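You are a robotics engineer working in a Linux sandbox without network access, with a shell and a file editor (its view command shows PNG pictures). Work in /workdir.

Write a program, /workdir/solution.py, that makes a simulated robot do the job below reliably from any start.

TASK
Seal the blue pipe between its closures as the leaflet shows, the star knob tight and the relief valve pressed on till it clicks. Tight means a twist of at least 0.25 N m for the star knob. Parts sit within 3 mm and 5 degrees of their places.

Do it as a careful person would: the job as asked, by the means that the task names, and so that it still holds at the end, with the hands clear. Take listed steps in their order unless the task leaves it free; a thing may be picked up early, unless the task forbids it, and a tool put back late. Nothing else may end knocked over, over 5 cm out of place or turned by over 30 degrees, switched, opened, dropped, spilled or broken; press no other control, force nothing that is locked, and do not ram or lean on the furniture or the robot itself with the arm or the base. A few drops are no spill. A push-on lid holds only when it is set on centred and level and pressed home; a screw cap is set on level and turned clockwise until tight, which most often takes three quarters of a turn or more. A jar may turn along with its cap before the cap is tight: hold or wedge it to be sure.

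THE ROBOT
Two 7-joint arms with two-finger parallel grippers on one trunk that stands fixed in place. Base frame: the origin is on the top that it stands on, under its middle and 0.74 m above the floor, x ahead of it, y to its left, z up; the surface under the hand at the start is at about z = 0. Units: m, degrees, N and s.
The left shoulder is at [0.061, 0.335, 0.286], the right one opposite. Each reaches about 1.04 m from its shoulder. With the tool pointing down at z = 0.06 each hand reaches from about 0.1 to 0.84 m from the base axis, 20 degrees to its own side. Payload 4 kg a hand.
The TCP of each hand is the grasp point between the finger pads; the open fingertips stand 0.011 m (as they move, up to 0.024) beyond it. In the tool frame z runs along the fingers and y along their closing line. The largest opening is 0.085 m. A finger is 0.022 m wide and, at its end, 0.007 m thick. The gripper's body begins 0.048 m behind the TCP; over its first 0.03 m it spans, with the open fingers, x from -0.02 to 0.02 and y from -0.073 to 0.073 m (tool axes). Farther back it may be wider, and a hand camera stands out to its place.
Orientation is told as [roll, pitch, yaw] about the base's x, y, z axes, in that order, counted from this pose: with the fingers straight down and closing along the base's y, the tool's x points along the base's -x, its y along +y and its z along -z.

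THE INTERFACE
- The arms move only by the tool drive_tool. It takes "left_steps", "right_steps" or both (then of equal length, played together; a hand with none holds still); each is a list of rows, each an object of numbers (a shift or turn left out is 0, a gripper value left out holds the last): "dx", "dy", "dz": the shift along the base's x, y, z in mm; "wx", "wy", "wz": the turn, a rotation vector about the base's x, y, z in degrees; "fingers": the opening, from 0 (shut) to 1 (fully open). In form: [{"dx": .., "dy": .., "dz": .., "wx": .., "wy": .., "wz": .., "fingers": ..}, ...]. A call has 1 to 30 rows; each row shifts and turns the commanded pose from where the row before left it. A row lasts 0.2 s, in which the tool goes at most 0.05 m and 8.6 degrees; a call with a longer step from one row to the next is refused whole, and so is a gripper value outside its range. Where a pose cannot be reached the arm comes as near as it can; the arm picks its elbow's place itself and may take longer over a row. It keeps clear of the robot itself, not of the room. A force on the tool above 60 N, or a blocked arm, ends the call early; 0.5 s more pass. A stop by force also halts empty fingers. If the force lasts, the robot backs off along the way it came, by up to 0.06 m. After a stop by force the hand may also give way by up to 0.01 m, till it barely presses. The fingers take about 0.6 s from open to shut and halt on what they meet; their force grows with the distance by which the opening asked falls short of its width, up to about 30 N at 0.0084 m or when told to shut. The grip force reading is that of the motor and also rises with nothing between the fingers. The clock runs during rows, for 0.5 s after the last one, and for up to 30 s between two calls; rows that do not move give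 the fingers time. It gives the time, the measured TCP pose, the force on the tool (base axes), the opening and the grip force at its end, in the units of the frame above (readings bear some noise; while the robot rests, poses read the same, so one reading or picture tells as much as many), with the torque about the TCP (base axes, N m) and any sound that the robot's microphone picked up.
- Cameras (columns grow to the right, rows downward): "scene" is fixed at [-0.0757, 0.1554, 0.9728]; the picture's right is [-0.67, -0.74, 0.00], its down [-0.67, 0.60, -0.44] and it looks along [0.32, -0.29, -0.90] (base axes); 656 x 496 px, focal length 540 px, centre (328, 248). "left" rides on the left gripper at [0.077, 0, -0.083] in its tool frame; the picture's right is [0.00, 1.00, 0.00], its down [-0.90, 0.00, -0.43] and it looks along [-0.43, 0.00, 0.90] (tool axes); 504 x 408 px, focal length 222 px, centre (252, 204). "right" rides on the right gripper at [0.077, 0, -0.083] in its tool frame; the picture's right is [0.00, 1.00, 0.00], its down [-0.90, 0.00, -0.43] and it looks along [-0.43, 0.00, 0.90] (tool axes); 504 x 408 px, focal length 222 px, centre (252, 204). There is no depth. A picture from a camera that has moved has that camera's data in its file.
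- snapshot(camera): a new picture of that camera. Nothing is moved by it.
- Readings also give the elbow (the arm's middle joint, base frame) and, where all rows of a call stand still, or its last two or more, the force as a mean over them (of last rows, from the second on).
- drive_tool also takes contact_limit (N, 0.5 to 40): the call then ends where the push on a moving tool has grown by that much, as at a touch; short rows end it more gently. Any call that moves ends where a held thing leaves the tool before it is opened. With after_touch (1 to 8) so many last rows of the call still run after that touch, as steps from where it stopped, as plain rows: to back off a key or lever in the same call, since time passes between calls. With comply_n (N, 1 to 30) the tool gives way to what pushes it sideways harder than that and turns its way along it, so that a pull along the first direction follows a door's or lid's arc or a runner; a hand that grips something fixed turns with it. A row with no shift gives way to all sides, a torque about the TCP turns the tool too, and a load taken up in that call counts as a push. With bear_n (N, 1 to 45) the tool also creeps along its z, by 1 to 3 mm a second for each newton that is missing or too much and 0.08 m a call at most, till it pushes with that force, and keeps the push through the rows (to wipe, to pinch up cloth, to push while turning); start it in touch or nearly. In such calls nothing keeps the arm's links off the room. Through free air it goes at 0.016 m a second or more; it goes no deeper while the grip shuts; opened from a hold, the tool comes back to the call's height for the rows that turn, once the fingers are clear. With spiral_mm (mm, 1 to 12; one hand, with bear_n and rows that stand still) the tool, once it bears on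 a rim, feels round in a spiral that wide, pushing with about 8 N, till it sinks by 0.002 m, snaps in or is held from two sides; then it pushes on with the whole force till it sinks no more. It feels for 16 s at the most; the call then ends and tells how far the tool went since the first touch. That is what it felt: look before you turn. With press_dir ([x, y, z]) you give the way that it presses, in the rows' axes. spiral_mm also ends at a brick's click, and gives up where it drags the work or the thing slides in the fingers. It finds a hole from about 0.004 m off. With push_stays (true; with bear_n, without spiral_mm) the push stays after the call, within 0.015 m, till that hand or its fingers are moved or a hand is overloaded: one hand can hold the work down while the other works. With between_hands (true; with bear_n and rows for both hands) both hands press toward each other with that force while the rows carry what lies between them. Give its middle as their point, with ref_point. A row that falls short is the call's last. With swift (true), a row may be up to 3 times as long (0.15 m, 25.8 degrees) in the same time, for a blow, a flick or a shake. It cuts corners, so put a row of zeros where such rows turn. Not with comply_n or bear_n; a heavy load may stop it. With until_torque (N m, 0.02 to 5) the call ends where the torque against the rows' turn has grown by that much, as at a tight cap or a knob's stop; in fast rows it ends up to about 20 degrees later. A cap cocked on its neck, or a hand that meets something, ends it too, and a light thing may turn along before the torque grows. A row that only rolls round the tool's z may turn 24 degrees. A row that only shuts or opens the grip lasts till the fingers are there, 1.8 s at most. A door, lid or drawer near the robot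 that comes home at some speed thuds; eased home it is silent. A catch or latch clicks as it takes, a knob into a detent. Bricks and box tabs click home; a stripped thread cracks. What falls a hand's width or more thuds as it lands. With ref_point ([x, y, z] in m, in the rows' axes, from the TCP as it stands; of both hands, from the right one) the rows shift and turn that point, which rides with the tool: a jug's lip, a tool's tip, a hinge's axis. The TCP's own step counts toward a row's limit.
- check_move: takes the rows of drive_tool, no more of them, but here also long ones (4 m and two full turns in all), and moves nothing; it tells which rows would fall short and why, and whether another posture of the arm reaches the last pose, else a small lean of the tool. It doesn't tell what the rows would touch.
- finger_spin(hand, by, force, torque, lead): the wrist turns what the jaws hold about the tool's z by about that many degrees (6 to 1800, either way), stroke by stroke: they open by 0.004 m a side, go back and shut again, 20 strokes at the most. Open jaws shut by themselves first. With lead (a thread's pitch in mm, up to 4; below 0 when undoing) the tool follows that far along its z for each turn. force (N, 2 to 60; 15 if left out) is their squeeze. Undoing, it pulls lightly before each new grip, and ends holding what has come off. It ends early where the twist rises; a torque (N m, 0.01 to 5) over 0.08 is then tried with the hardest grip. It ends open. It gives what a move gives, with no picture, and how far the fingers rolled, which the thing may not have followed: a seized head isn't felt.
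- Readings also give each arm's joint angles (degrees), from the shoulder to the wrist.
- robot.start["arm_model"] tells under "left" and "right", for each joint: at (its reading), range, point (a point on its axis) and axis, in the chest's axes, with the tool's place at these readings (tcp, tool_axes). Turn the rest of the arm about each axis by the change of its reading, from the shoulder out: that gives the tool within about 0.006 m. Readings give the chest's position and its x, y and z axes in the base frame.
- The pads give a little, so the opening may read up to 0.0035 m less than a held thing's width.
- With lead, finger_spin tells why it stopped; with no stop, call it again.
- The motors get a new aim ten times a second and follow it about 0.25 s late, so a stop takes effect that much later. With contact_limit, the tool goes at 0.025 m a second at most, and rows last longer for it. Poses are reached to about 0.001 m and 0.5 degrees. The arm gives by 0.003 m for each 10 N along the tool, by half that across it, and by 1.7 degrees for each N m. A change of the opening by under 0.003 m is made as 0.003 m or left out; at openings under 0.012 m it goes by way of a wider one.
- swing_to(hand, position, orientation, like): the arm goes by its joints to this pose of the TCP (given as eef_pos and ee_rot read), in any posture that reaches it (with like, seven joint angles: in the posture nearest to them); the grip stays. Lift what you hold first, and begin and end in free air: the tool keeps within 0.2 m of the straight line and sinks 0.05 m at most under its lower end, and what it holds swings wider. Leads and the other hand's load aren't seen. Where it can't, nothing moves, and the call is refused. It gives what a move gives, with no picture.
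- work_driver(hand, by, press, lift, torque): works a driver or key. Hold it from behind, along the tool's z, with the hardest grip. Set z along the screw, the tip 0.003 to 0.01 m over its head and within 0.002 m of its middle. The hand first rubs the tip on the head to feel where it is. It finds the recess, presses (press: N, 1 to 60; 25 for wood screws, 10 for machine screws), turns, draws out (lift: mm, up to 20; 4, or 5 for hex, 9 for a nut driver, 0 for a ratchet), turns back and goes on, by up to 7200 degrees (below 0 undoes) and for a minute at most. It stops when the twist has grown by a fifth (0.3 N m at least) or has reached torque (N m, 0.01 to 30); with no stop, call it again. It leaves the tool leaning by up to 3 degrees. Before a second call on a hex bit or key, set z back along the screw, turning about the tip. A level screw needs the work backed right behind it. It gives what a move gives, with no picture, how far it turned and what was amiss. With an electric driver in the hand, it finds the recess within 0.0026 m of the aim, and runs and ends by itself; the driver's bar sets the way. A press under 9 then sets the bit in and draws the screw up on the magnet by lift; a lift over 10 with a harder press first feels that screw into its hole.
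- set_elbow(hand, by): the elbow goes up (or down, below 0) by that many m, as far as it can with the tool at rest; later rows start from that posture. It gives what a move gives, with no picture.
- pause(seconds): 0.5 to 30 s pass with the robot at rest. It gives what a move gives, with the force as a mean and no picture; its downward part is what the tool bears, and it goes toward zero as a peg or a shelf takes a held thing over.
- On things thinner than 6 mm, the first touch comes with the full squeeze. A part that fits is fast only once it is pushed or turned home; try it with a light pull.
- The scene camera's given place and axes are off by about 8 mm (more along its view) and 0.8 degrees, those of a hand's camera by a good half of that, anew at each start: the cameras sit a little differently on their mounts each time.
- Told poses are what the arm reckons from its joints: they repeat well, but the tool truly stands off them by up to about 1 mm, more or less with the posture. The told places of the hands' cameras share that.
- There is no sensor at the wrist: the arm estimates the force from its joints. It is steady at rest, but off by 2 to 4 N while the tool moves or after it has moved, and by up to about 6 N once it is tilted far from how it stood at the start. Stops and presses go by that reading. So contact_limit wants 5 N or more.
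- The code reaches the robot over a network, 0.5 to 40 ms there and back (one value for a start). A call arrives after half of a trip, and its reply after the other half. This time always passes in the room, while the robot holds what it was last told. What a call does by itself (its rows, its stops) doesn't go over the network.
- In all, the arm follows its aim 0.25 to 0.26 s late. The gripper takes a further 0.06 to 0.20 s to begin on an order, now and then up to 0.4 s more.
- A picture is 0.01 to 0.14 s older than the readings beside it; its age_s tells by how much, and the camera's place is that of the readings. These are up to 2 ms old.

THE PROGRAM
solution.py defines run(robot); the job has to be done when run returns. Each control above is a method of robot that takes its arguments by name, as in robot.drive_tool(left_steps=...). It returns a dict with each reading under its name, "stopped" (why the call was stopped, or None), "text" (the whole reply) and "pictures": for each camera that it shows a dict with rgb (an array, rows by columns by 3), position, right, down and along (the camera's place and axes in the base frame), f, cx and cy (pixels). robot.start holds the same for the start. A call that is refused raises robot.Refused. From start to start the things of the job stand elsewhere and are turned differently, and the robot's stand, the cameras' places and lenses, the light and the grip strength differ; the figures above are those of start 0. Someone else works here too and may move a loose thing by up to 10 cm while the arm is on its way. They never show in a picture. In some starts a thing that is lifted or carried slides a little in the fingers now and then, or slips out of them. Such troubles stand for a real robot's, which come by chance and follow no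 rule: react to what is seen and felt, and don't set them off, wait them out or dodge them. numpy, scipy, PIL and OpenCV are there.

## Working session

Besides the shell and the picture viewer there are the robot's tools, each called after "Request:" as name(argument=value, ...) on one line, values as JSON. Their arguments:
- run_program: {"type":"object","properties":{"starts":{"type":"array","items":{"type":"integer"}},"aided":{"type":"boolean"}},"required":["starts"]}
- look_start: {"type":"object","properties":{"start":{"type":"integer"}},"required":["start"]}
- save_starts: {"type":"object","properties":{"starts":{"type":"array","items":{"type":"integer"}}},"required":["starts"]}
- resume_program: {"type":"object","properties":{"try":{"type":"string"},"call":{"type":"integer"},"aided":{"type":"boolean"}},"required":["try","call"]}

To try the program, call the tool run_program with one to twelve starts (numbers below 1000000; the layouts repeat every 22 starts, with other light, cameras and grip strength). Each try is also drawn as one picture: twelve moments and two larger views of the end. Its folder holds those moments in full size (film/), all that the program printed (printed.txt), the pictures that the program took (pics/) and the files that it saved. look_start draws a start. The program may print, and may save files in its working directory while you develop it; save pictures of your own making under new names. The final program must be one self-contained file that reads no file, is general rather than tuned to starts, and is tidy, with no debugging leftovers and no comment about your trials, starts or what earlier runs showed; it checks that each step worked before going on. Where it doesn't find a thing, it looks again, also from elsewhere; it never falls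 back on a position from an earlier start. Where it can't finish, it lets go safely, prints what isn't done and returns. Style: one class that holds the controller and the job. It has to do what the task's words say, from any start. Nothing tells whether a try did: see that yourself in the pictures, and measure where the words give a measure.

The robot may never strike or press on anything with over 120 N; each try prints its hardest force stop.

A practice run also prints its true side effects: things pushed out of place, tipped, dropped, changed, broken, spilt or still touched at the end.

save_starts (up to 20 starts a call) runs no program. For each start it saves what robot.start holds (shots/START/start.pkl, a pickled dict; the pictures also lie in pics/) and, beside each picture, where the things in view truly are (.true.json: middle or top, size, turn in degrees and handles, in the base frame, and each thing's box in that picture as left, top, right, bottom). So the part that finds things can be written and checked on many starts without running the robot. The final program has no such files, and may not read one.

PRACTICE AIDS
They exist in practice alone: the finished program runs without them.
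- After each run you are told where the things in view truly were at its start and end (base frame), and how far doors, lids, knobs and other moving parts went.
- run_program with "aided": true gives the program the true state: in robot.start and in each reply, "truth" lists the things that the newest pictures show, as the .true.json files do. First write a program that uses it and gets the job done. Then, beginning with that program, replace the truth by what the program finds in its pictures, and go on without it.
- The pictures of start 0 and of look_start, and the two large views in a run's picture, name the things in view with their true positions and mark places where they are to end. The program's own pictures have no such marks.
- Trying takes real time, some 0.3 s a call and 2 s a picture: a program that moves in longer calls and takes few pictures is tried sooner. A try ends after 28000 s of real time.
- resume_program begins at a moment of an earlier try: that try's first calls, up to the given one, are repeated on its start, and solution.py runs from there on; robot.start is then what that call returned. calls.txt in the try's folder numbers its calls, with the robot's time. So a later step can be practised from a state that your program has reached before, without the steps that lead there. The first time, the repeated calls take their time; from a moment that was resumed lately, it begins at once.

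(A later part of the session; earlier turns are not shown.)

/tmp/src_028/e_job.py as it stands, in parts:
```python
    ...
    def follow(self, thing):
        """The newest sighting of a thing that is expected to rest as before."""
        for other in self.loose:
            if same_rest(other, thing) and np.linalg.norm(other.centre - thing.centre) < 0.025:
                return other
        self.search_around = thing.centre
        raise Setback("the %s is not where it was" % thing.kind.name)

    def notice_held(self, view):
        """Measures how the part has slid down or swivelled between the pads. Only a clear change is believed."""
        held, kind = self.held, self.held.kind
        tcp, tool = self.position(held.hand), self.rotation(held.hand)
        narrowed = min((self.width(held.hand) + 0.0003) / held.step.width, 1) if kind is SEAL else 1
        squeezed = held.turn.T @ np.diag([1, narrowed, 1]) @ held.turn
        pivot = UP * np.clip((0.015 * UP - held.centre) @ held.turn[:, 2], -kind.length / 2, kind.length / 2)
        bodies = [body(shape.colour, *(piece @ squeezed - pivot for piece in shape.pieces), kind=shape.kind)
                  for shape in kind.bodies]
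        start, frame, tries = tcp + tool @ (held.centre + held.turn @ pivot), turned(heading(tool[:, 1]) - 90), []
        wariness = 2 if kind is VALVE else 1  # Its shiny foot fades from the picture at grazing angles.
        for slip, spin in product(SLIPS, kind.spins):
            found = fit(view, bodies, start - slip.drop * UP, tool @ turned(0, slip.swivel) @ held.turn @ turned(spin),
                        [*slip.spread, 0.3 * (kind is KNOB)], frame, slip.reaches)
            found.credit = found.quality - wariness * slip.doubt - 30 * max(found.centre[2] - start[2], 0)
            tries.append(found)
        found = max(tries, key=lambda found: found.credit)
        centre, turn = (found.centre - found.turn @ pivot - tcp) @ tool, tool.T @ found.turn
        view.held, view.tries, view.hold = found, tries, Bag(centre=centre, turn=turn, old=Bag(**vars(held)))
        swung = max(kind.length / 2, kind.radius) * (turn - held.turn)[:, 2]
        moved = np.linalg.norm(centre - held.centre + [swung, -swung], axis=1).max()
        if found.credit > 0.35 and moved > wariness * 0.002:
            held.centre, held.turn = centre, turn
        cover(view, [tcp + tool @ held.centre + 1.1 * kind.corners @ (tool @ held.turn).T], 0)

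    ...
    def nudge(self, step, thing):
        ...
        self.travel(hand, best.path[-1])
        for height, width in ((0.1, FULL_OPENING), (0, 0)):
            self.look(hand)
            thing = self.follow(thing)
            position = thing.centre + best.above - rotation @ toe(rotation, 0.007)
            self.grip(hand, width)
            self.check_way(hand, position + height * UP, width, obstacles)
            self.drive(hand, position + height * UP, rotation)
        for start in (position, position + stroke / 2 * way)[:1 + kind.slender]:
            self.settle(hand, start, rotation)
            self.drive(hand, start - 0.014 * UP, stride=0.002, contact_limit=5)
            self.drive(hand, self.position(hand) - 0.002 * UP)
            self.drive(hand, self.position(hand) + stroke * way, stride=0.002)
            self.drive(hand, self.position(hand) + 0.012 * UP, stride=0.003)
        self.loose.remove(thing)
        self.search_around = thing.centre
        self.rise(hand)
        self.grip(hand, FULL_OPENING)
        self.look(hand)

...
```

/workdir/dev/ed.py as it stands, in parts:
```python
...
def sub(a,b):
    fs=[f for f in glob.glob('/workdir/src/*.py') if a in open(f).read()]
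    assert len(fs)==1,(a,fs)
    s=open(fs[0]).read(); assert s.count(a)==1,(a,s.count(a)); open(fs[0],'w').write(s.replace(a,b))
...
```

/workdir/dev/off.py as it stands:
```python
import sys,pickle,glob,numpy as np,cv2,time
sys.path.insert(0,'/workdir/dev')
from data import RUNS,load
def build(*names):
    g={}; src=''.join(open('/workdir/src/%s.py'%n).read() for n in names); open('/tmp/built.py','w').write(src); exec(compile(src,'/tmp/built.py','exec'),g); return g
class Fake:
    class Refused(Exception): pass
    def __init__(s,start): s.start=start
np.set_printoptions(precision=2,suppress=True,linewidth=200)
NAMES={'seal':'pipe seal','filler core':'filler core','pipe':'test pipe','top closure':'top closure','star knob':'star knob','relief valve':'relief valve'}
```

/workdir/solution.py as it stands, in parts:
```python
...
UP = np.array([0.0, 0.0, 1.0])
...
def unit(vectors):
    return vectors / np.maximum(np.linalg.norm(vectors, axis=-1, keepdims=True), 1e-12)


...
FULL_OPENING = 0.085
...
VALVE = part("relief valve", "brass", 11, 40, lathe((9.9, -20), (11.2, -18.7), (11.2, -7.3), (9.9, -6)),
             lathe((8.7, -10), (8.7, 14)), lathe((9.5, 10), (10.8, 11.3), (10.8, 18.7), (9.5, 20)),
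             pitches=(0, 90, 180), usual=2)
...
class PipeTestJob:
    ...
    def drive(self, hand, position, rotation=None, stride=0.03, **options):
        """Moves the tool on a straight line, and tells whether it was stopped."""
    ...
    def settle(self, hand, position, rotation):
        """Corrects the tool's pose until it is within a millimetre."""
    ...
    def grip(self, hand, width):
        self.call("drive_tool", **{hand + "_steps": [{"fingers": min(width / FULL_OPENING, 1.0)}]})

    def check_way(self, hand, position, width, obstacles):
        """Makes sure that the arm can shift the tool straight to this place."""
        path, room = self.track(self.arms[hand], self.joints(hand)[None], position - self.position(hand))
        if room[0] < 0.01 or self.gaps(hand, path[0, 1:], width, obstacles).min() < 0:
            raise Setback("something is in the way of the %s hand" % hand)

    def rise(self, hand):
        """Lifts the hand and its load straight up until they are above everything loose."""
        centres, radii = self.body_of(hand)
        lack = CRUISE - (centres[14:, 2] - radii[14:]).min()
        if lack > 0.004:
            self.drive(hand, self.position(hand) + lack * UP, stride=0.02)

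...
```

```bash
cd /workdir; sed -n 55,112p runs/028_start12/printed.txt | cut -c1-260; sed -n 468,482p runs/028_start12/printed.txt | cut -c1-260; tail -n +1 runs/028_start12/calls.txt | sed -n 50,110p | cut -c1-200
```

```text
     66.6 r drive 1x{'fingers': 0.0}  -> [165.1 194.  173.5] [0.0, -0.1, -180.0] F [-0.5, 0.1, -0.2] w 0.0 29.1 
     67.9 r drive 4x{'dx': -0.14, 'dy': 0.42, 'dz': -25.03, 'wy': -0.03}  -> [165.  195.6  73.5] [0.2, 0.3, -179.9] F [1.7, 0.3, 2.7] w 0.0 29.0 
      joints [ 78.2  44.7  -0.9  85.3   1.2  50.1 -79.6]
     70.0 r drive 8x{'dx': -0.06, 'dy': 0.01, 'dz': -1.77} {'contact_limit': 5} -> [163.9 196.1  58.5] [0.1, 0.3, -179.9] F [1.5, 0.3, -0.8] w 0.0 28.9 
     70.8 r drive 1x{'dz': -2.0}  -> [163.9 196.   57.5] [0.1, 0.3, -179.9] F [1.7, 0.0, -0.2] w 0.0 28.6 
     76.5 r drive 26x{'dx': -1.41, 'dy': 1.41}  -> [127.9 232.3  56.9] [0.1, 0.3, -179.9] F [1.5, -2.1, 0.7] w 0.0 28.7 
     78.0 r drive 5x{'dz': 2.4}  -> [127.3 232.1  69.2] [0.1, 0.3, -179.9] F [-0.2, -1.9, -0.7] w 0.0 28.8 
     79.9 r drive 10x{'dz': 19.08}  -> [127.4 232.  187.7] [0.1, 0.3, -179.9] F [-0.5, -0.8, -1.0] w 0.0 28.6 ['right hand out of reach, approached as far as the arm can: row 7 (row 7: the arm would meet the other arm; short by 0.016 m and 0.0 degrees)']
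     81.2 r drive 1x{'fingers': 1.0}  -> [132.2 228.1 181.2] [0.7, -0.2, 179.3] F [2.7, -6.1, -5.4] w 84.7 0.1 ['the left upper arm leant on something, up to 14 N']
   LOOK 11 right 0.5s plate q0.54 s0.72 u2.3 [191.   68.1] yaw91.0 e[ 2.  -0.9 -0.5]
         *seal[132. 231.] p0 q0.94 l0.15 u1.2 e[ 0.5 -0.4 -0. ] | knob[ 180. -170.] p0 q0.92 l0.15 u3.3 | closure[  45. -241.] p0 q0.92 l0.15 u4.3 | *pipe[-36. 203.] p0 q0.88 l0.15 u1.7 e[ 0.8 -3.1 -0. ] | seal[188. -56.] p180 q0.87 l0.15 u2.4 | valve[ 321. -1
  TRUTH after [('pipe seal', [0.131, 0.231, 0.008], 0), ('pipe seal', [0.185, -0.053, 0.008], 180)]
  PLAN lower seal [131.5 230.6   8. ] right cost 2.28 pick 0.67 drop 0.54 tilt 38 slant 38 [ 62.1  53.9   0.   90.9 -54.6  49.  -49.9]
Setback: it found no way there; nothing moved
     85.0 r drive 4x{'dz': 16.68}  -> [136.3 228.9 249.7] [1.0, 0.0, 178.4] F [9.9, -2.4, -5.6] w 84.3 0.0 ['the left upper arm leant on something, up to 15 N']
   LOOK 12 scene 0.4s noplate [(0.12, 0.55)]
         seal[132. 231.] p0 q0.94 l0.15 u1.2 | knob[ 180. -170.] p0 q0.92 l0.15 u3.3 | *closure[  45. -241.] p0 q0.92 l0.15 u4.3 e[ 3.2 -7.9 -0. ] | *pipe[-36. 203.] p0 q0.88 l0.15 u1.7 e[ 0.8 -3.1 -0. ] | seal[188. -56.] p180 q0.87 l0.15 u2.4 | valve[ 321. -1
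STEP lower seal 85.0
  PLAN lower seal [131.5 230.6   8. ] right cost 2.71 pick 0.91 drop 0.74 tilt 38 slant 38 [ 62.1  53.9   0.   90.9 -54.6  49.  -49.9]
Setback: it found no way there; nothing moved
   LOOK 13 scene 0.3s noplate [(0.11, 0.56)]
         seal[132. 231.] p0 q0.94 l0.15 u1.2 | knob[ 180. -170.] p0 q0.92 l0.15 u3.3 | *closure[  45. -241.] p0 q0.92 l0.15 u4.3 e[ 3.2 -7.9 -0. ] | *pipe[-36. 203.] p0 q0.88 l0.15 u1.7 e[ 0.8 -3.1 -0. ] | seal[188. -56.] p180 q0.87 l0.15 u2.4 | valve[ 321. -1
STEP lower seal 85.0
  PLAN lower seal [131.5 230.6   8. ] right cost 2.71 pick 0.97 drop 0.56 tilt 38 slant 38 [ 44.8  58.6 -29.8  90.  -22.2  36.2 -73.1]
Setback: it found no way there; nothing moved
   LOOK 14 scene 0.3s noplate [(0.11, 0.56)]
         seal[132. 231.] p0 q0.94 l0.15 u1.2 | knob[ 180. -170.] p0 q0.92 l0.15 u3.3 | *closure[  45. -241.] p0 q0.92 l0.15 u4.3 e[ 3.2 -7.9 -0. ] | *pipe[-36. 203.] p0 q0.88 l0.15 u1.7 e[ 0.8 -3.1 -0. ] | seal[188. -56.] p180 q0.87 l0.15 u2.4 | valve[ 321. -1
STEP lower seal 85.0
  PLAN lower seal [131.5 230.6   8. ] right cost 2.74 pick 0.83 drop 0.71 tilt 38 slant 38 [ 44.8  58.6 -29.8  90.  -22.2  36.2 -73.1]
Setback: it found no way there; nothing moved
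   LOOK 15 scene 0.3s noplate [(0.11, 0.56)]
         seal[132. 231.] p0 q0.94 l0.15 u1.2 | knob[ 180. -170.] p0 q0.92 l0.15 u3.3 | *closure[  45. -241.] p0 q0.92 l0.15 u4.3 e[ 3.2 -7.9 -0. ] | *pipe[-36. 203.] p0 q0.88 l0.15 u1.7 e[ 0.8 -3.1 -0. ] | seal[188. -56.] p180 q0.87 l0.15 u2.4 | valve[ 321. -1
STEP lower seal 85.0
  PLAN lower seal [131.5 230.6   8. ] right cost 2.77 pick 0.85 drop 0.82 tilt 38 slant 38 [ 62.1  53.9   0.   90.9 -54.6  49.  -49.9]
Setback: it found no way there; nothing moved
   LOOK 16 scene 0.3s noplate [(0.11, 0.55)]
         seal[132. 231.] p0 q0.94 l0.15 u1.2 | knob[ 180. -170.] p0 q0.92 l0.15 u3.3 | *closure[  45. -241.] p0 q0.92 l0.15 u4.3 e[ 3.2 -7.9 -0. ] | *pipe[-36. 203.] p0 q0.88 l0.15 u1.7 e[ 0.8 -3.1 -0. ] | seal[188. -56.] p180 q0.87 l0.15 u2.4 | valve[ 321. -1
STEP lower seal 85.0
  PLAN lower seal [131.5 230.6   8. ] right cost 2.64 pick 0.93 drop 0.59 tilt 38 slant 38 [ 63.1  50.2   0.  101.9 -71.2  38.2 -46. ]
     96.6 r drive 1x{'fingers': 1.0}  -> [136.2 229.  249.8] [0.9, 0.1, 178.4] F [10.0, -2.3, -5.3] w 84.3 0.1 ['the left upper arm leant on something, up to 10 N']
     97.8 r swing_to dev1 -> [123.3 222.6 246.6] [-0.7, -7.0, 174.0] F [0.0, -1.1, -2.0] w 85.1 0.1 ['the left upper arm leant on something, up to 11 N']
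    100.5 r swing_to dev1 -> [137.5 225.3 268.6] [0.2, -37.8, 135.0] F [-0.1, -0.7, -0.2] w 85.1 0.2 
   LOOK 17 right 0.5s noplate [(0.0, 0.0)]
         *seal[132. 231.] p0 q0.94 l0.15 u1.2 e[ 0.5 -0.4 -0. ] | knob[ 180. -170.] p0 q0.92 l0.15 u3.3 | closure[  45. -241.] p0 q0.92 l0.15 u4.3 | *pipe[-36. 203.] p0 q0.88 l0.15 u1.7 e[ 0.8 -3.1 -0. ] | seal[188. -56.] p180 q0.87 l0.15 u2.4 | valve[ 321. -1
    102.3 r drive 4x{'dx': -0.08, 'dy': -0.08, 'dz': -23.77, 'wx': 0.06, 'wy': 0.01, 'wz': -0.03}  -> [136.7 224.2 172.6] [0.1, -38.3, 134.8] F [-0.5, -0.9, -2.0] w 85.1 0.1 
   LOOK 18 right 0.5s noplate [(0.0, 0.0)]
         knob[ 180. -170.] p0 q0.92 l0.15 u3.3 | closure[  45. -241.] p0 q0.92 l0.15 u4.3 | *seal[131. 231.] p0 q0.89 l0.15 u1.2 e[ 0.4  0.1 -0. ] | *pipe[-36. 203.] p0 q0.88 l0.15 u1.7 e[ 0.8 -3.1 -0. ] | seal[188. -56.] p180 q0.87 l0.15 u2.4 | valve[ 321. -1
    103.9 r drive 1x{'fingers': 0.58}  -> [136.8 224.1 172.9] [0.0, -38.3, 134.8] F [-0.4, -0.5, -1.7] w 49.3 0.1 
    105.0 r drive 3x{'dx': 0.08, 'dy': 0.46, 'dz': -26.46, 'wx': -0.07, 'wy': -0.07, 'wz': 0.07}  -> [136.7 226.1  93.2] [-0.3, -38.0, 135.2] F [-0.6, 0.6, -2.0] w 49.3 0.1 
   LOOK 19 right 0.6s noplate [(0.7, 0.04)]
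         knob[ 180. -170.] p0 q0.92 l0.15 u3.3 | closure[  45. -241.] p0 q0.92 l0.15 u4.3 | *pipe[-36. 203.] p0 q0.88 l0.15 u1.7 e[ 0.8 -3.1 -0. ] | seal[188. -56.] p180 q0.87 l0.15 u2.4 | *seal[131. 232.] p0 q0.86 l0.15 u1.3 e[ 0.3  0.8 -0. ] | valve[ 321. -1
    108.5 r drive 2x{'dx': 0.13, 'dy': 0.01, 'dz': -29.83, 'wx': -0.08, 'wy': 0.08, 'wz': -0.01} {'contact_limit': 12} -> [137.6 226.3  33.9] [0.3, -38.1, 134.8] F [-0.6, -1.1, -0.6] w 49.3 0.0 
   LOOK 20 right 0.1s noplate [(0.39, 0.03)]
         knob[ 180. -170.] p0 q0.92 l0.15 u3.3 | closure[  45. -241.] p0 q0.92 l0.15 u4.3 | *pipe[-36. 203.] p0 q0.88 l0.15 u1.7 e[ 0.8 -3.1 -0. ] | seal[188. -56.] p180 q0.87 l0.15 u2.4 | *seal[131. 232.] p0 q0.86 l0.15 u1.3 e[ 0.3  0.8 -0. ] | valve[ 321. -1
      joints [ 62.9  50.3  -0.3 101.5 -70.5  38.3 -46.8]
    109.8 r drive 1x{'fingers': 0.29}  -> [137.4 226.1  34.4] [0.3, -38.1, 134.8] F [-1.6, -1.8, 0.5] w 25.9 5.1 
    112.9 r drive 13x{'dz': 19.02}  -> [137.2 225.6 281.5] [0.3, -38.0, 134.8] F [-0.6, 1.7, 0.0] w 25.5 4.2 
   LOOK 21 right 0.2s noplate [(0.0, 0.0)] | HELD q[0.81, 0.89, 0.1, 0.1, 0.89, 0.89, 0.56] s0.82 d[-0.1 -0.3 -0.2] r[ 0.2  1.3 -0.2] e[ 0.5 -0.5  0.3] now e[ 0.3 -0.6  0.1]
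STEP top closure 531.1
    532.4 r drive 1x{'fingers': 1.0}  -> [189.1  45.7 256.3] [-0.1, 0.2, -179.9] F [1.7, 0.4, -1.2] w 85.1 0.1 
    536.8 r swing_to dev3 -> [183.    1.6 275.3] [3.1, -5.8, -104.7] F [-0.4, -0.3, 0.1] w 85.1 0.0 
    541.1 r swing_to dev3 -> [183.9 -40.4 300.2] [-8.9, -10.4, -28.5] F [0.0, -0.6, 1.0] w 85.1 0.0 
    545.5 r swing_to dev2 -> [ 118.  -148.7  269.6] [-18.1, 29.7, 51.7] F [-2.1, -0.2, 0.7] w 85.1 0.0 
    546.8 r swing_to dev2 -> [  45.  -227.6  261.4] [-0.2, 54.9, 75.0] F [-0.9, 0.3, 0.3] w 85.1 0.1 
   LOOK 86 right 0.2s noplate [(0.0, 0.0)]
         *closure[  39. -232.] p0 q0.95 l0.15 u1.6 e[-3.2  0.8 -0. ] | *knob[ 177. -167.] p0 q0.92 l0.15 u2.1 e[ 2.  -2.5 -0.5] | valve[ 321. -187.] p0 q0.86 l0.15 u2.2 | peg[230. 276.] p0 q0.78 l0.15 u2.1
Setback: something is in the way of the right hand
    547.9 l drive 1x{'fingers': 0.68}  -> [-126.8  223.8  437.1] [-1.6, 1.9, -6.5] F [0.4, 0.2, -1.5] w 58.4 0.2 
   LOOK 87 scene 0.3s noplate [(0.48, 0.04)]
         closure[  39. -232.] p0 q0.95 l0.15 u1.6 | knob[ 177. -167.] p0 q0.92 l0.15 u2.1 | valve[ 321. -187.] p0 q0.86 l0.15 u2.2 | *peg[230. 276.] p0 q0.78 l0.15 u2.1
STEP top closure 547.9
  PLAN top closure [  38.8 -232.2   10. ] left cost 2.56 pick 1.03 drop 0.29 tilt 30 slant 30 [ 70.   50.  -33.8 114.1 115.3  25.9  72.8]
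    552.3 r swing_to dev0 -> [ 210.6 -176.7  437.7] [1.1, -2.1, 21.2] F [0.1, -1.1, -0.5] w 85.1 0.0 
50 91.7 s snapshot
51 93.8 s snapshot
52 96.6 s drive_tool
53 97.8 s swing_to
54 100.5 s swing_to
55 100.6 s snapshot
56 102.3 s drive_tool
57 102.3 s snapshot
58 103.9 s drive_tool
59 105.0 s drive_tool
60 105.0 s snapshot
61 108.5 s drive_tool
62 108.5 s snapshot
63 109.8 s drive_tool
64 112.9 s drive_tool
65 112.9 s snapshot
66 114.5 s swing_to
67 116.1 s swing_to
68 116.1 s snapshot
69 117.3 s drive_tool
70 119.4 s drive_tool
71 119.4 s snapshot
72 120.7 s drive_tool
73 121.4 s drive_tool
74 127.9 s drive_tool
75 127.9 s snapshot
76 129.2 s drive_tool
77 129.9 s drive_tool
78 130.6 s drive_tool
79 132.7 s drive_tool
80 133.8 s drive_tool
81 133.8 s snapshot
82 136.8 s drive_tool
83 138.3 s swing_to
84 139.4 s drive_tool
85 142.6 s swing_to
86 142.7 s snapshot
87 144.2 s drive_tool
88 144.2 s snapshot
89 145.6 s drive_tool
90 146.7 s drive_tool
91 146.7 s snapshot
92 150.1 s drive_tool
93 150.1 s snapshot
94 151.0 s drive_tool
95 152.1 s drive_tool
96 155.0 s drive_tool
97 155.0 s snapshot
98 156.0 s swing_to
99 159.9 s swing_to
100 163.4 s swing_to
101 166.4 s swing_to
102 169.5 s swing_to
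103 169.5 s snapshot
104 172.3 s drive_tool
105 174.3 s drive_tool
106 175.2 s drive_tool
107 175.3 s snapshot
108 178.3 s drive_tool
109 181.3 s swing_to
110 181.3 s snapshot
```

```bash
cd /workdir; sed -n 385,480p runs/028_start8/printed.txt | cut -c1-250 | grep -v "^         "
```

```text
STEP top closure 449.3
    452.4 l swing_to dev2 -> [312.1 183.5 598.2] [21.9, 17.1, -155.8] F [-0.1, -0.3, -0.6] w 52.1 0.0 
    453.6 r drive 1x{'fingers': 1.0}  -> [ 456.9 -557.9  371.9] [0.0, -0.1, 108.1] F [0.3, 1.2, 0.1] w 85.1 0.0 
    457.3 r swing_to dev1 -> [ 356.1 -495.2  291.2] [-15.9, -19.3, 168.8] F [-0.9, 0.3, 0.4] w 85.1 0.0 
    461.0 r swing_to dev0 -> [ 252.2 -419.   278.4] [-48.0, 8.2, -137.8] F [-2.0, -0.9, 0.0] w 85.1 0.0 
    465.5 r swing_to dev0 -> [ 186.9 -387.7  260.6] [-0.1, 54.9, -60.2] F [-1.8, 0.0, 0.5] w 85.1 0.0 
   LOOK 71 right 0.3s plate q0.76 s0.87 u2.9 [ 264.9 -130.5] yaw-154.2 e[-0.1  1.5 -0.5]
    467.1 r drive 4x{'dx': 0.12, 'dy': 0.21, 'dz': -23.73, 'wx': 0.03, 'wz': 0.03}  -> [ 187.  -387.1  165.8] [-0.2, 55.1, -60.2] F [-3.7, -0.3, 1.4] w 85.1 0.0 
   LOOK 72 right 0.4s plate q0.75 s0.78 u3.3 [ 264.7 -130.1] yaw-153.9 e[-0.3  1.9 -0.5]
    468.7 r drive 1x{'fingers': 0.82}  -> [ 187.  -387.1  166.1] [-0.1, 54.9, -59.7] F [-3.9, -0.2, 1.4] w 70.3 0.0 
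    469.8 r drive 3x{'dx': 0.05, 'dy': 0.06, 'dz': -26.8, 'wx': 0.04, 'wz': -0.13}  -> [ 187.3 -386.4   84.8] [-0.1, 55.2, -60.2] F [-2.8, 0.2, 1.0] w 70.3 0.0 
   LOOK 73 right 0.5s plate q0.80 s0.52 u5.6 [ 265.  -128.9] yaw-153.7 e[ 0.   3.1 -0.5]
    473.2 r drive 2x{'dx': 0.03, 'dy': -0.26, 'dz': -29.55, 'wx': -0.07, 'wy': -0.07, 'wz': 0.06} {'contact_limit': 12} -> [ 187.6 -386.9   26.2] [-0.1, 55.0, -60.2] F [-3.7, 1.1, 2.4] w 70.3 0.0 
   LOOK 74 right 0.3s plate q0.77 s0.40 u9.6 [ 264.8 -128.1] yaw-153.4 e[-0.2  3.9 -0.5]
      joints [-67.8  61.9 -28.2 118.2  10.5  58.9 150.6]
    475.2 r drive 1x{'fingers': 0.0}  -> [ 187.7 -387.1   26.5] [0.2, 55.1, -59.9] F [-3.4, 0.8, 1.9] w 51.7 43.1 
    478.3 r drive 13x{'dz': 19.32}  -> [ 187.1 -387.4  277.4] [0.3, 55.1, -59.9] F [-2.1, 0.7, -4.0] w 51.7 42.5 
   LOOK 75 right 0.3s plate q0.77 s0.87 u3.0 [ 264.9 -129.9] yaw-154.2 e[-0.1  2.1 -0.5] | HELD q[0.65, 0.75, 0.78, 0.76, 0.69, 0.55, 0.86] s0.80 d[ 1.7 -0.1  0.7] r[ 0.1 31.5  0.2] e[-0.9  1.7  0.9] ADOPT now e[-0.9  1.7  0.9]
Setback: the right hand cannot put the top closure down there
    479.6 l drive 1x{'fingers': 0.68}  -> [312.3 183.1 598. ] [22.2, 16.7, -155.7] F [1.3, 0.1, -0.1] w 58.1 0.0 
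   LOOK 76 scene 1.4s plate q0.61 s0.82 u83.6 [ 248.7 -170.5] yaw-153.0 e[-16.3 -38.5  -0.5]
STEP top closure 479.6
    483.7 r swing_to dev0 -> [ 315.6 -248.6  294.2] [-5.1, 34.0, -41.8] F [-3.1, -1.6, -1.7] w 51.7 42.7 
    485.6 r swing_to dev1 -> [ 287.9 -122.1  265.8] [0.1, 21.7, -15.2] F [-1.0, 0.8, -0.6] w 51.7 42.6 
   LOOK 77 right 0.2s plate q0.83 s0.64 u2.5 [ 264.3 -131. ] yaw-153.7 e[-0.7  1.  -0.5] | HELD q[0.62, 0.73, 0.72, 0.73, 0.76, 0.79, 0.54] s0.82 d[-2.1  0.1  2.4] r[-0. -3. -0.] e[-1.1  0.5 -3.8] T33 ADOPT now e[-1.1  0.5 -3.8] T33
    486.6 r drive 1x{'dx': -0.22, 'dy': -0.51, 'dz': -0.14, 'wx': 0.84, 'wy': 2.85}  -> [ 287.4 -122.9  266.1] [0.5, 24.6, -15.0] F [-0.8, 0.6, -0.8] w 51.7 42.5 
      joints [-14.5  25.  -56.7 100.7  -0.1  78.6 122.9]
    488.7 r drive 8x{'dx': 0.03, 'dy': 0.04, 'dz': -4.7, 'wx': -0.03, 'wy': 0.02} {'contact_limit': 8} -> [ 287.2 -123.   227.3] [-0.1, 24.8, -15.2] F [-2.1, 1.5, 0.3] w 51.7 43.1 
      foot 193.8 (rest 152.0)
   LOOK 78 right 0.3s plate q0.85 s0.57 u2.6 [ 264.8 -131. ] yaw-153.7 e[-0.2  1.  -0.5] | HELD q[0.64, 0.67, 0.66, 0.65, 0.7, 0.7, 0.57] s0.82 d[-0.  -0.1 -0.1] r[ 0.1 -0.1  0. ] e[-1.  -0.2 -3.1] T30 now e[-1.  -0.2 -3.2] T30
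      joints [-12.2  28.4 -54.8 104.5   2.4  72.5 121.8]
    490.3 r drive 4x{'dx': 0.12, 'dy': 0.1, 'dz': -4.21, 'wx': 0.05, 'wy': -0.05} {'contact_limit': 8} -> [ 285.2 -122.2  210.7] [0.2, 24.9, -14.8] F [-5.4, 1.4, 1.7] w 51.7 42.5 
      foot 177.2 (rest 152.0)
   LOOK 79 right 0.2s plate q0.84 s0.55 u2.5 [ 264.7 -131.1] yaw-153.4 e[-0.3  0.9 -0.5] | HELD q[0.61, 0.67, 0.66, 0.65, 0.67, 0.72, 0.58] s0.82 d[-0.  -0.1 -0.1] r[ 0.2 -0.1  0.1] e[-1.   0.6 -3.7] T30 now e[-1.   0.7 -3.8] T30
    491.8 r drive 8x{'dz': -4.66} {'contact_limit': 10} -> [ 285.3 -122.1  206. ] [0.1, 24.9, -14.8] F [-3.2, 1.3, 3.0] w 51.7 42.7 ["stopped in row 3 (right hand): the force on the tool changed by as much as was asked; the commanded pose now lies on
      foot 172.5 (rest 152.0)
    492.9 r drive 3x{'dz': 4.0}  -> [ 287.9 -123.   218. ] [0.1, 24.6, -14.8] F [-1.8, 0.7, -1.5] w 51.7 42.4 
   LOOK 80 right 0.2s plate q0.84 s0.57 u2.5 [ 264.6 -131.5] yaw-153.8 e[-0.4  0.5 -0.5] | HELD q[0.7, 0.72, 0.72, 0.7, 0.71, 0.73, 0.56] s0.82 d[-0.  -0.1 -0.1] r[ 0.1 -0.1  0. ] e[-1.2 -0.2 -3.4] T29 now e[-1.2 -0.1 -3.5] T29
    494.2 r drive 9x{'dz': -4.95} {'contact_limit': 10} -> [ 287.6 -122.9  215.5] [0.2, 24.7, -14.8] F [-0.5, 1.5, -1.4] w 51.7 42.8 ["stopped in row 3 (right hand): the force on the tool changed by as much as was asked; the commanded pose now lies o
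      foot 182.0 (rest 152.0)
    495.3 r drive 3x{'dz': 4.0}  -> [ 287.5 -122.7  227.4] [0.1, 24.7, -14.8] F [-1.9, -0.1, -2.7] w 51.7 42.2 
   LOOK 81 right 0.3s plate q0.82 s0.57 u2.6 [ 264.2 -131.3] yaw-153.7 e[-0.8  0.7 -0.5] | HELD q[0.82, 0.84, 0.84, 0.82, 0.85, 0.86, 0.64] s0.82 d[-0.  -0.1 -0.2] r[ 0.1 -0.1  0. ] e[-1.6  0.  -3.9] T27 now e[-1.7  0.2 -4.1] T27
    496.4 r drive 1x{'dx': 1.88, 'dy': 0.11, 'wx': 0.05, 'wy': -0.05}  -> [ 289.8 -122.3  227.2] [0.1, 24.7, -14.8] F [-2.7, 0.6, -1.3] w 51.7 41.9 
      joints [-12.3  28.8 -55.  104.1   2.8  72.6 122. ]
    497.8 r drive 4x{'dx': -0.1, 'dy': -0.07, 'dz': -4.18, 'wx': 0.01, 'wy': -0.01} {'contact_limit': 8} -> [ 288.6 -123.   215.3] [0.1, 24.7, -14.8] F [-1.3, 1.2, -1.0] w 51.3 41.3 ["stopped in row 4 (right hand): the force on the tool changed by as
      foot 181.8 (rest 152.0)
    498.9 r drive 9x{'dz': -4.65} {'contact_limit': 10} -> [ 289.1 -122.6  214.8] [0.2, 24.7, -14.8] F [-1.2, 0.8, -0.1] w 51.3 40.9 ["stopped in row 3 (right hand): the force on the tool changed by as much as was asked; the commanded pose now lies o
      foot 181.3 (rest 152.0)
    500.0 r drive 3x{'dz': 4.0}  -> [ 289.2 -122.7  227. ] [0.1, 24.6, -14.8] F [-2.0, 0.8, -3.2] w 51.3 40.3 
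   LOOK 82 right 0.3s plate q0.86 s0.57 u2.6 [ 264.7 -131.2] yaw-153.6 e[-0.3  0.8 -0.5] | HELD q[0.82, 0.84, 0.85, 0.83, 0.86, 0.86, 0.83] s0.82 d[-0.2 -0.1 -0.4] r[ 0.  -0.1  0. ] e[-0.6 -0.1 -3.2] T20 now e[-0.9  0.2 -3.5] T20
    501.0 r drive 1x{'dx': -3.22, 'dy': 0.11, 'wx': 0.08, 'wy': 0.05}  -> [ 286.8 -122.6  226.8] [0.2, 24.6, -14.8] F [-1.4, 1.3, -1.4] w 51.3 40.4 
      joints [-12.6  28.5 -55.3 104.7   2.7  72.2 121.9]
    502.3 r drive 4x{'dx': -0.2, 'dz': -4.08, 'wy': 0.02} {'contact_limit': 8} -> [ 285.6 -122.3  210.7] [0.1, 24.7, -14.8] F [-0.2, 0.5, 1.5] w 51.3 40.4 
      foot 177.2 (rest 152.0)
   LOOK 83 right 0.3s plate q0.84 s0.55 u2.5 [ 264.3 -131.2] yaw-153.6 e[-0.7  0.8 -0.5] | HELD q[0.78, 0.84, 0.83, 0.82, 0.85, 0.85, 0.8] s0.82 d[-0.3 -0.2 -0.4] r[ 0.1 -0.2  0. ] e[-1.2  0.3 -3.5] T20 now e[-1.6  0.6 -3.8] T20
    503.8 r drive 8x{'dz': -4.65} {'contact_limit': 10} -> [ 286.8 -122.4  203.9] [0.1, 24.7, -14.9] F [-0.1, -0.2, 2.9] w 51.3 40.9 ["stopped in row 4 (right hand): the force on the tool changed by as much as was asked; the commanded pose now lies o
      foot 170.4 (rest 152.0)
    504.9 r drive 3x{'dz': 4.0}  -> [ 284.8 -122.7  216.1] [0.3, 24.7, -14.8] F [-0.9, 0.5, -2.9] w 51.3 40.2 
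   LOOK 84 right 0.2s plate q0.84 s0.56 u2.6 [ 264.3 -131.2] yaw-153.7 e[-0.7  0.8 -0.5] | HELD q[0.81, 0.85, 0.85, 0.84, 0.86, 0.9, 0.77] s0.81 d[-0.3 -0.2 -0.4] r[ 0.1 -0.2  0. ] e[-1.  -0.  -4.1] T20 now e[-1.4  0.3 -4.4] T20
    506.6 r drive 9x{'dz': -4.74} {'contact_limit': 10} -> [ 286.7 -122.4  204.1] [0.3, 24.8, -14.8] F [-2.1, -0.1, 2.5] w 51.3 40.8 ["stopped in row 5 (right hand): the force on the tool changed by as much as was asked; the commanded pose now lies o
      foot 170.6 (rest 152.0)
    507.7 r drive 3x{'dz': 4.0}  -> [ 284.9 -122.5  216.6] [0.3, 24.7, -14.8] F [-0.9, 1.1, -3.0] w 51.3 40.7 
   LOOK 85 right 0.3s plate q0.83 s0.56 u2.6 [ 264.3 -131. ] yaw-153.8 e[-0.7  1.  -0.5] | HELD q[0.79, 0.86, 0.85, 0.84, 0.87, 0.9, 0.77] s0.82 d[-0.3 -0.2 -0.4] r[ 0.1 -0.2  0. ] e[-0.9  0.2 -3.6] T20 now e[-1.3  0.5 -3.9] T20
    509.4 r drive 9x{'dz': -4.79} {'contact_limit': 10} -> [ 286.8 -122.4  204. ] [0.3, 24.7, -14.9] F [-0.1, 0.3, 3.2] w 51.3 40.6 ["stopped in row 4 (right hand): the force on the tool changed by as much as was asked; the commanded pose now lies on
      foot 170.5 (rest 152.0)
    510.5 r drive 3x{'dz': 4.0}  -> [ 285.1 -122.8  216.2] [0.3, 24.7, -14.8] F [-1.5, -0.2, -2.4] w 51.3 40.6 
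   LOOK 86 right 0.2s plate q0.85 s0.56 u2.6 [ 264.5 -131.1] yaw-153.6 e[-0.5  0.9 -0.5] | HELD q[0.8, 0.85, 0.85, 0.83, 0.86, 0.89, 0.78] s0.82 d[-0.3 -0.2 -0.4] r[ 0.1 -0.2  0. ] e[-0.7 -0.1 -4. ] T20 now e[-1.1  0.2 -4.3] T20
    512.2 r drive 9x{'dz': -4.75} {'contact_limit': 10} -> [ 286.5 -122.5  204.2] [0.3, 24.8, -14.8] F [-1.1, 0.9, 1.8] w 51.3 40.5 ["stopped in row 5 (right hand): the force on the tool changed by as much as was asked; the commanded pose now lies on
      foot 170.7 (rest 152.0)
    513.3 r drive 3x{'dz': 4.0}  -> [ 284.8 -122.4  216. ] [0.3, 24.7, -14.8] F [-1.8, 0.3, -2.1] w 51.3 41.1 
   LOOK 87 right 0.3s plate q0.86 s0.56 u2.6 [ 264.4 -131. ] yaw-153.7 e[-0.6  1.  -0.5] | HELD q[0.8, 0.84, 0.84, 0.83, 0.86, 0.9, 0.77] s0.82 d[-0.3 -0.2 -0.4] r[ 0.1 -0.2  0. ] e[-1.   0.3 -4.2] T20 now e[-1.4  0.6 -4.5] T20
    515.0 r drive 9x{'dz': -4.73} {'contact_limit': 10} -> [ 286.8 -122.3  204.2] [0.3, 24.8, -14.8] F [-1.5, 0.7, 1.8] w 51.3 40.7 ["stopped in row 4 (right hand): the force on the tool changed by as much as was asked; the commanded pose now lies on
      foot 170.7 (rest 152.0)
    516.1 r drive 3x{'dz': 4.0}  -> [ 284.7 -122.6  216.6] [0.3, 24.7, -14.8] F [-0.5, 1.1, -1.0] w 51.3 41.0 
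Setback: the top closure does not go into its place
    517.4 r drive 4x{'dz': 16.94}  -> [ 285.3 -122.9  283.9] [0.3, 24.7, -14.8] F [-1.1, 1.3, -1.3] w 51.3 40.4 
   LOOK 88 scene 1.1s plate q0.61 s0.85 u80.9 [ 248.5 -170.4] yaw-152.6 e[-16.5 -38.4  -0.5]
    520.6 r swing_to dev1 -> [223.6 -10.  268.5] [0.3, 24.7, -14.8] F [-0.5, -0.3, -0.4] w 51.3 40.9 
   LOOK 89 right 0.5s plate q0.76 s0.51 u3.7 [ 264.9 -131.6] yaw-154.0 e[-0.1  0.4 -0.5] | HELD q[0.77, 0.82, 0.82, 0.81, 0.88, 0.86, 0.81] s0.82 d[-0.3 -0.1 -0.4] r[-0.  -0.2 -0. ] e[-0.2 -0.2 -3.7] T20 now e[-0.6 -0.  -4. ] T20
    523.2 r drive 8x{'dx': -0.05, 'dy': 0.01, 'dz': -26.25, 'wx': -0.02}  -> [221.9  -9.9  57.3] [0.3, 24.7, -14.8] F [-0.8, 1.5, -0.6] w 51.3 41.2 
    523.9 r drive 1x{'dx': 1.27, 'dy': -0.03, 'dz': 1.17, 'wx': -0.12}  -> [223.6 -10.2  59.2] [-0.3, 24.7, -15.1] F [-1.6, 0.9, -1.4] w 51.3 40.5 
    524.6 r drive 1x{'dx': -0.43, 'dy': 0.27, 'dz': -0.73, 'wx': 0.4, 'wy': -0.14, 'wz': 0.05}  -> [223.9  -9.6  58.7] [0.3, 24.7, -14.9] F [-2.1, 0.2, -0.9] w 51.3 40.6 
      joints [ 18.9  45.1 -38.1 113.1   5.6  39.5 110.1]
    526.5 r drive 6x{'dx': -0.12, 'dy': -0.05, 'dz': -4.37, 'wx': -0.02, 'wz': 0.02} {'contact_limit': 6} -> [222.9 -10.   37.5] [0.2, 24.7, -14.9] F [-1.8, 1.1, 1.6] w 51.3 40.7 ["stopped in row 6 (right hand): the force on the tool changed by as mu
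    527.4 r drive 1x{'fingers': 0.75}  -> [222.9 -10.   37.5] [0.2, 24.7, -14.9] F [-2.1, 1.5, 1.5] w 64.2 0.0 
   LOOK 90 right 0.2s noplate [(0.79, 0.15)]
    530.4 r drive 11x{'dz': 19.79}  -> [222.4 -10.2 255.2] [0.3, 24.6, -14.9] F [-1.2, 1.2, -0.9] w 64.2 0.0 
STEP top closure 530.4
  PLAN top closure [213.3  -7.1  10. ] left cost 0.83 pick 0.27 drop 0.27 tilt 0 slant 0 [ 65.3  36.3  -0.  121.    0.1  22.7 -50.4]
    536.2 r swing_to dev1 -> [ 518.6 -329.3  371.8] [0.2, 0.0, -70.3] F [-0.5, 0.9, 0.3] w 64.2 0.0 
    537.1 l drive 1x{'fingers': 1.0}  -> [312.4 183.1 597.9] [22.2, 16.7, -155.7] F [1.4, -0.1, 0.3] w 84.7 0.0 
```

```bash
cd /workdir/dev; cat replay.py | head -80; cat crop.py; ls /workdir/runs/028_start8/pics | sed -n 70,80p; grep -l "" /dev/null; grep -h "ADOPT" /workdir/runs/02[12]_*/printed.txt | cut -c1-260 | sed 's/.*HELD/HELD/'
```

```text
from off import *
def replay(run,upto=None,g=None):
    L=pickle.load(open(run+'/log.pkl','rb')); fs=sorted(glob.glob(run+'/pics/*.png'))
    fs=[run+'/pics/000_%s.png'%c for c in('scene','left','right')]+[f for f in fs if '/000_' not in f]
    assert len(fs)==len(L['log']),(len(fs),len(L['log']))
    job=g['PipeTestJob'](Fake(L['start'])); Bag=g['Bag']
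    for e,f in zip(L['log'],fs):
        e['file']=f; e['pic']['rgb']=cv2.imread(f)[...,::-1].copy(); job.state=e['state']; job.seated=g['STEPS'][:e['seated']]
        h=e['held']
        job.held=h and Bag(hand=h['hand'],centre=h['centre'],turn=h['turn'],step=g['STEPS'][e['seated']],kind=g['STEPS'][e['seated']].kind,width=job.width(h['hand']))
        if h: job.loose=[t for t in job.loose if not(t.kind is job.held.kind and np.linalg.norm((t.centre-job.position(h['hand']))[:2])<.04)]
        v=job.look(e['cam'],e['pic'])
        yield job,e,v
        if e['n']==upto: return
import sys,glob,pickle,cv2,numpy as np
# crop.py run name:look,look ...   crops around the true place of a thing
run=glob.glob('/workdir/runs/*'+sys.argv[1])[-1]
L=pickle.load(open(run+'/log.pkl','rb'))['log']
f=[x for x in sorted(glob.glob(run+'/pics/*.png')) if '/000_' not in x]
rows=[]
for a in sys.argv[2:]:
    name,l=a.split(':'); row=[]
    for n in map(int,l.split(',')):
        e=[x for x in L if x['n']==n][-1]; im=cv2.imread(f[n-1]); p=e['pic']
        T=[x for x in e["truth"] or [] if name in x["name"]]; T=sorted(T,key=lambda x:np.linalg.norm(np.array(x["centre"][:2])-np.array(p["position"])[:2]))
        if not T: row.append(np.zeros((240,240,3),np.uint8)); continue
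        d=np.array(T[0]['centre'])-p['position']; z=d@p['along']; u=d@p['right']/z*p['f']+p['cx']; v=d@p['down']/z*p['f']+p['cy']; r=0.045/z*p['f']
        M=np.array([[120/r,0,120-u*120/r],[0,120/r,120-v*120/r]]); c=cv2.warpAffine(im,M,(240,240),flags=cv2.INTER_CUBIC)
        c=(255*(c/255.)**0.6).astype(np.uint8); cv2.putText(c,'%d T%s'%(n,T[0].get('tilt')),(3,14),0,.5,(0,0,255)); row.append(c)
    rows.append(np.hstack(row+[np.zeros((240,240,3),np.uint8)]*(6-len(row))))
cv2.imwrite('/workdir/pics/t.png',np.vstack(rows))
135_left.png
145_right.json
145_right.png
147_right.json
147_right.png
150_right.json
150_right.png
152_right.json
152_right.png
158_right.json
158_right.png
HELD q[0.72, 0.78, 0.81, 0.76, 0.44, 0.72, 0.16] s0.73 d[-5.   0.2  6.1] r[0. 0. 0.] ADOPT now
HELD q[0.43, 0.57, 0.46, 0.39, 0.7, 0.34, 0.64] s0.74 d[-2.  -0.1 -4.6] r[ 0.2 -6.3  0.2] ADOPT now
HELD q[0.56, 0.66, 0.63, 0.57, 0.68, 0.5, 0.67] s0.84 d[0.4 0.2 2.4] r[-0.1 -0.2  0. ] e[-2.3 -0.4 -1.4] T1 ADOPT now e[-2.3 -0.4 -1.4] T1
HELD q[0.79, 0.88, 0.88, 0.66, 0.87, 0.88, 0.88] s0.87 d[-0.6 -0.1  1.4] r[-0.  -1.1  0. ] e[-0.5  0.2 -1. ] ADOPT now e[-0.5  0.2 -1. ]
HELD q[0.07, 0.8, 0.8, 0.79, 0.79, 0.79, 0.79] s0.84 d[ 2.3 -0.   7.7] r[-0.1 -0.3  0. ] e[ 0.3  1.4 -1.1] T1 ADOPT now e[ 0.3  1.4 -1.1] T1
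```

```bash
cd /workdir/dev; python3 crop.py 028_start8 "closure:73,74,75,77,78,81"; python3 - <<'E'
import glob,cv2,numpy as np
f=[x for x in sorted(glob.glob('/workdir/runs/028_start8/pics/*.png')) if '/000_' not in x]
a=[cv2.resize(cv2.imread(f[n-1]),None,fx=1.5,fy=1.5) for n in (74,75)]
cv2.imwrite('/workdir/pics/t2.png',np.hstack(a))
E
```

```text
(no output)
```

View /workdir/pics/t2.png

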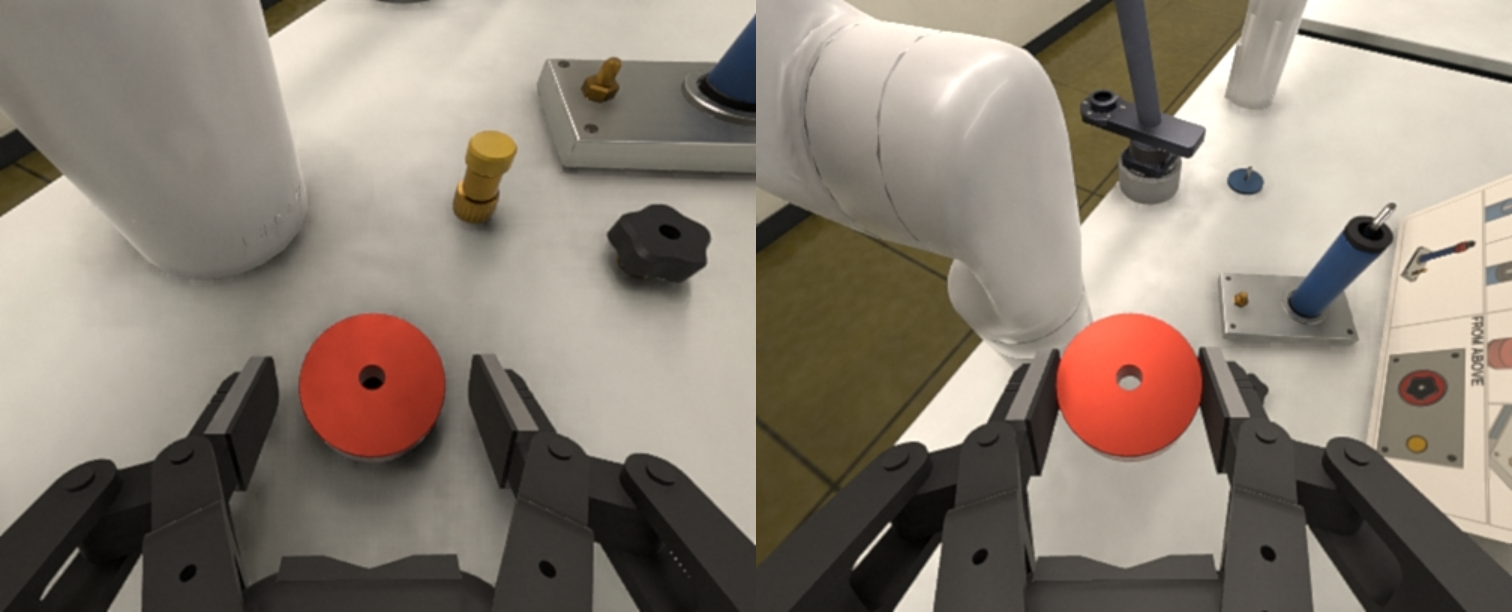

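```bash
cd /workdir/dev; cat ed.py; python3 - <<'E'
from ed import *
sub('''        wariness = 2 if kind is VALVE else 1  # Its shiny foot fades from the picture at grazing angles.
''','''        end_on = abs(unit(start - view.origin) @ tool @ held.turn[:, 2]) > 0.9
        wariness = 2 if end_on or kind is VALVE else 1  # Shiny sides fade from the picture at grazing angles.
''')
sub('''        for start in (position, position + stroke / 2 * way)[:1 + kind.slender]:
            self.settle(hand, start, rotation)
''','''        for start in (position, position + stroke / 2 * way)[:1 + kind.slender]:
            self.check_way(hand, start + stroke * way, 0, obstacles)
            self.settle(hand, start, rotation)
''')
sub('''        self.search_around = thing.centre
        self.rise(hand)
        self.grip(hand, FULL_OPENING)
''','''        self.search_around = thing.centre
        self.drive(hand, position + 0.03 * UP)
        self.rise(hand)
        self.grip(hand, FULL_OPENING)
''')
E
./mk.sh; cat z_drop.py >> ../solution.py; sed -n '/def nudge/,/def relay/p' ../src/e_job.py
```

```text
import glob
def sub(a,b):
    fs=[f for f in glob.glob('/workdir/src/*.py') if a in open(f).read()]
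    assert len(fs)==1,(a,fs)
    s=open(fs[0]).read(); assert s.count(a)==1,(a,s.count(a)); open(fs[0],'w').write(s.replace(a,b))
def between(a,b,new):
    fs=[f for f in glob.glob('/workdir/src/*.py') if a in open(f).read()]
    assert len(fs)==1,(a,fs)
    s=open(fs[0]).read(); i=s.index(a); j=s.index(b,i); open(fs[0],'w').write(s[:i]+new+s[j:])
    def nudge(self, step, thing):
        """Strokes a lying part toward free room with the shut fingertips. A slender one rolls, a short one tips."""
        kind, obstacles, options = step.kind, self.surroundings(thing), []
        top = unit(thing.turn @ step.turn[2] * FLAT)
        ways = np.cross(top, [UP, -UP]) if kind.slender else np.array([top, -top])
        way = ways[(np.minimum(self.room(thing.centre + 0.02 * ways, thing), 0.06) - 0.01 * ways @ top).argmax()]
        behind, stroke = (0.004, 0.022) if kind.slender else (0.027, 0.052)
        corners = kind.corners @ thing.turn.T
        crest = corners[corners[:, 2] > corners[:, 2].max() - 0.0015].mean(0)
        rotations = pointing(*(x.ravel() for x in np.meshgrid(heading(way) + np.arange(0, 360, 45), NUDGING_TILTS)))
        toes = np.array([rotation @ toe(rotation, 0.007) for rotation in rotations])
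        for hand, along in product(HANDS, {0, 0.3 * kind.slender, -0.3 * kind.slender}):
            above = crest + along * kind.length * top - behind * way + 0.01 * UP
            options += [Bag(hand=hand, above=above, **vars(option)) for option in
                        self.approaches(hand, thing.centre + above - toes, rotations, CRUISE, 0, obstacles)]
        if not options:
            raise Setback("no hand gets to the %s" % step.name)
        best = min(options, key=lambda option: option.cost + angle_between(option.rotation[:, 2], -UP) / 30)
        hand, rotation = best.hand, best.rotation
        self.clear_way(hand, best.path[[0, -1]], FULL_OPENING)
        self.grip(hand, FULL_OPENING)
        self.travel(hand, best.path[-1])
        for height, width in ((0.1, FULL_OPENING), (0, 0)):
            self.look(hand)
            thing = self.follow(thing)
            position = thing.centre + best.above - rotation @ toe(rotation, 0.007)
            self.grip(hand, width)
            self.check_way(hand, position + height * UP, width, obstacles)
            self.drive(hand, position + height * UP, rotation)
        for start in (position, position + stroke / 2 * way)[:1 + kind.slender]:
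            self.check_way(hand, start + stroke * way, 0, obstacles)
            self.settle(hand, start, rotation)
            self.drive(hand, start - 0.014 * UP, stride=0.002, contact_limit=5)
            self.drive(hand, self.position(hand) - 0.002 * UP)
            self.drive(hand, self.position(hand) + stroke * way, stride=0.002)
            self.drive(hand, self.position(hand) + 0.012 * UP, stride=0.003)
        self.loose.remove(thing)
        self.search_around = thing.centre
        self.drive(hand, position + 0.03 * UP)
        self.rise(hand)
        self.grip(hand, FULL_OPENING)
        self.look(hand)

    def relay(self, step, thing):
```

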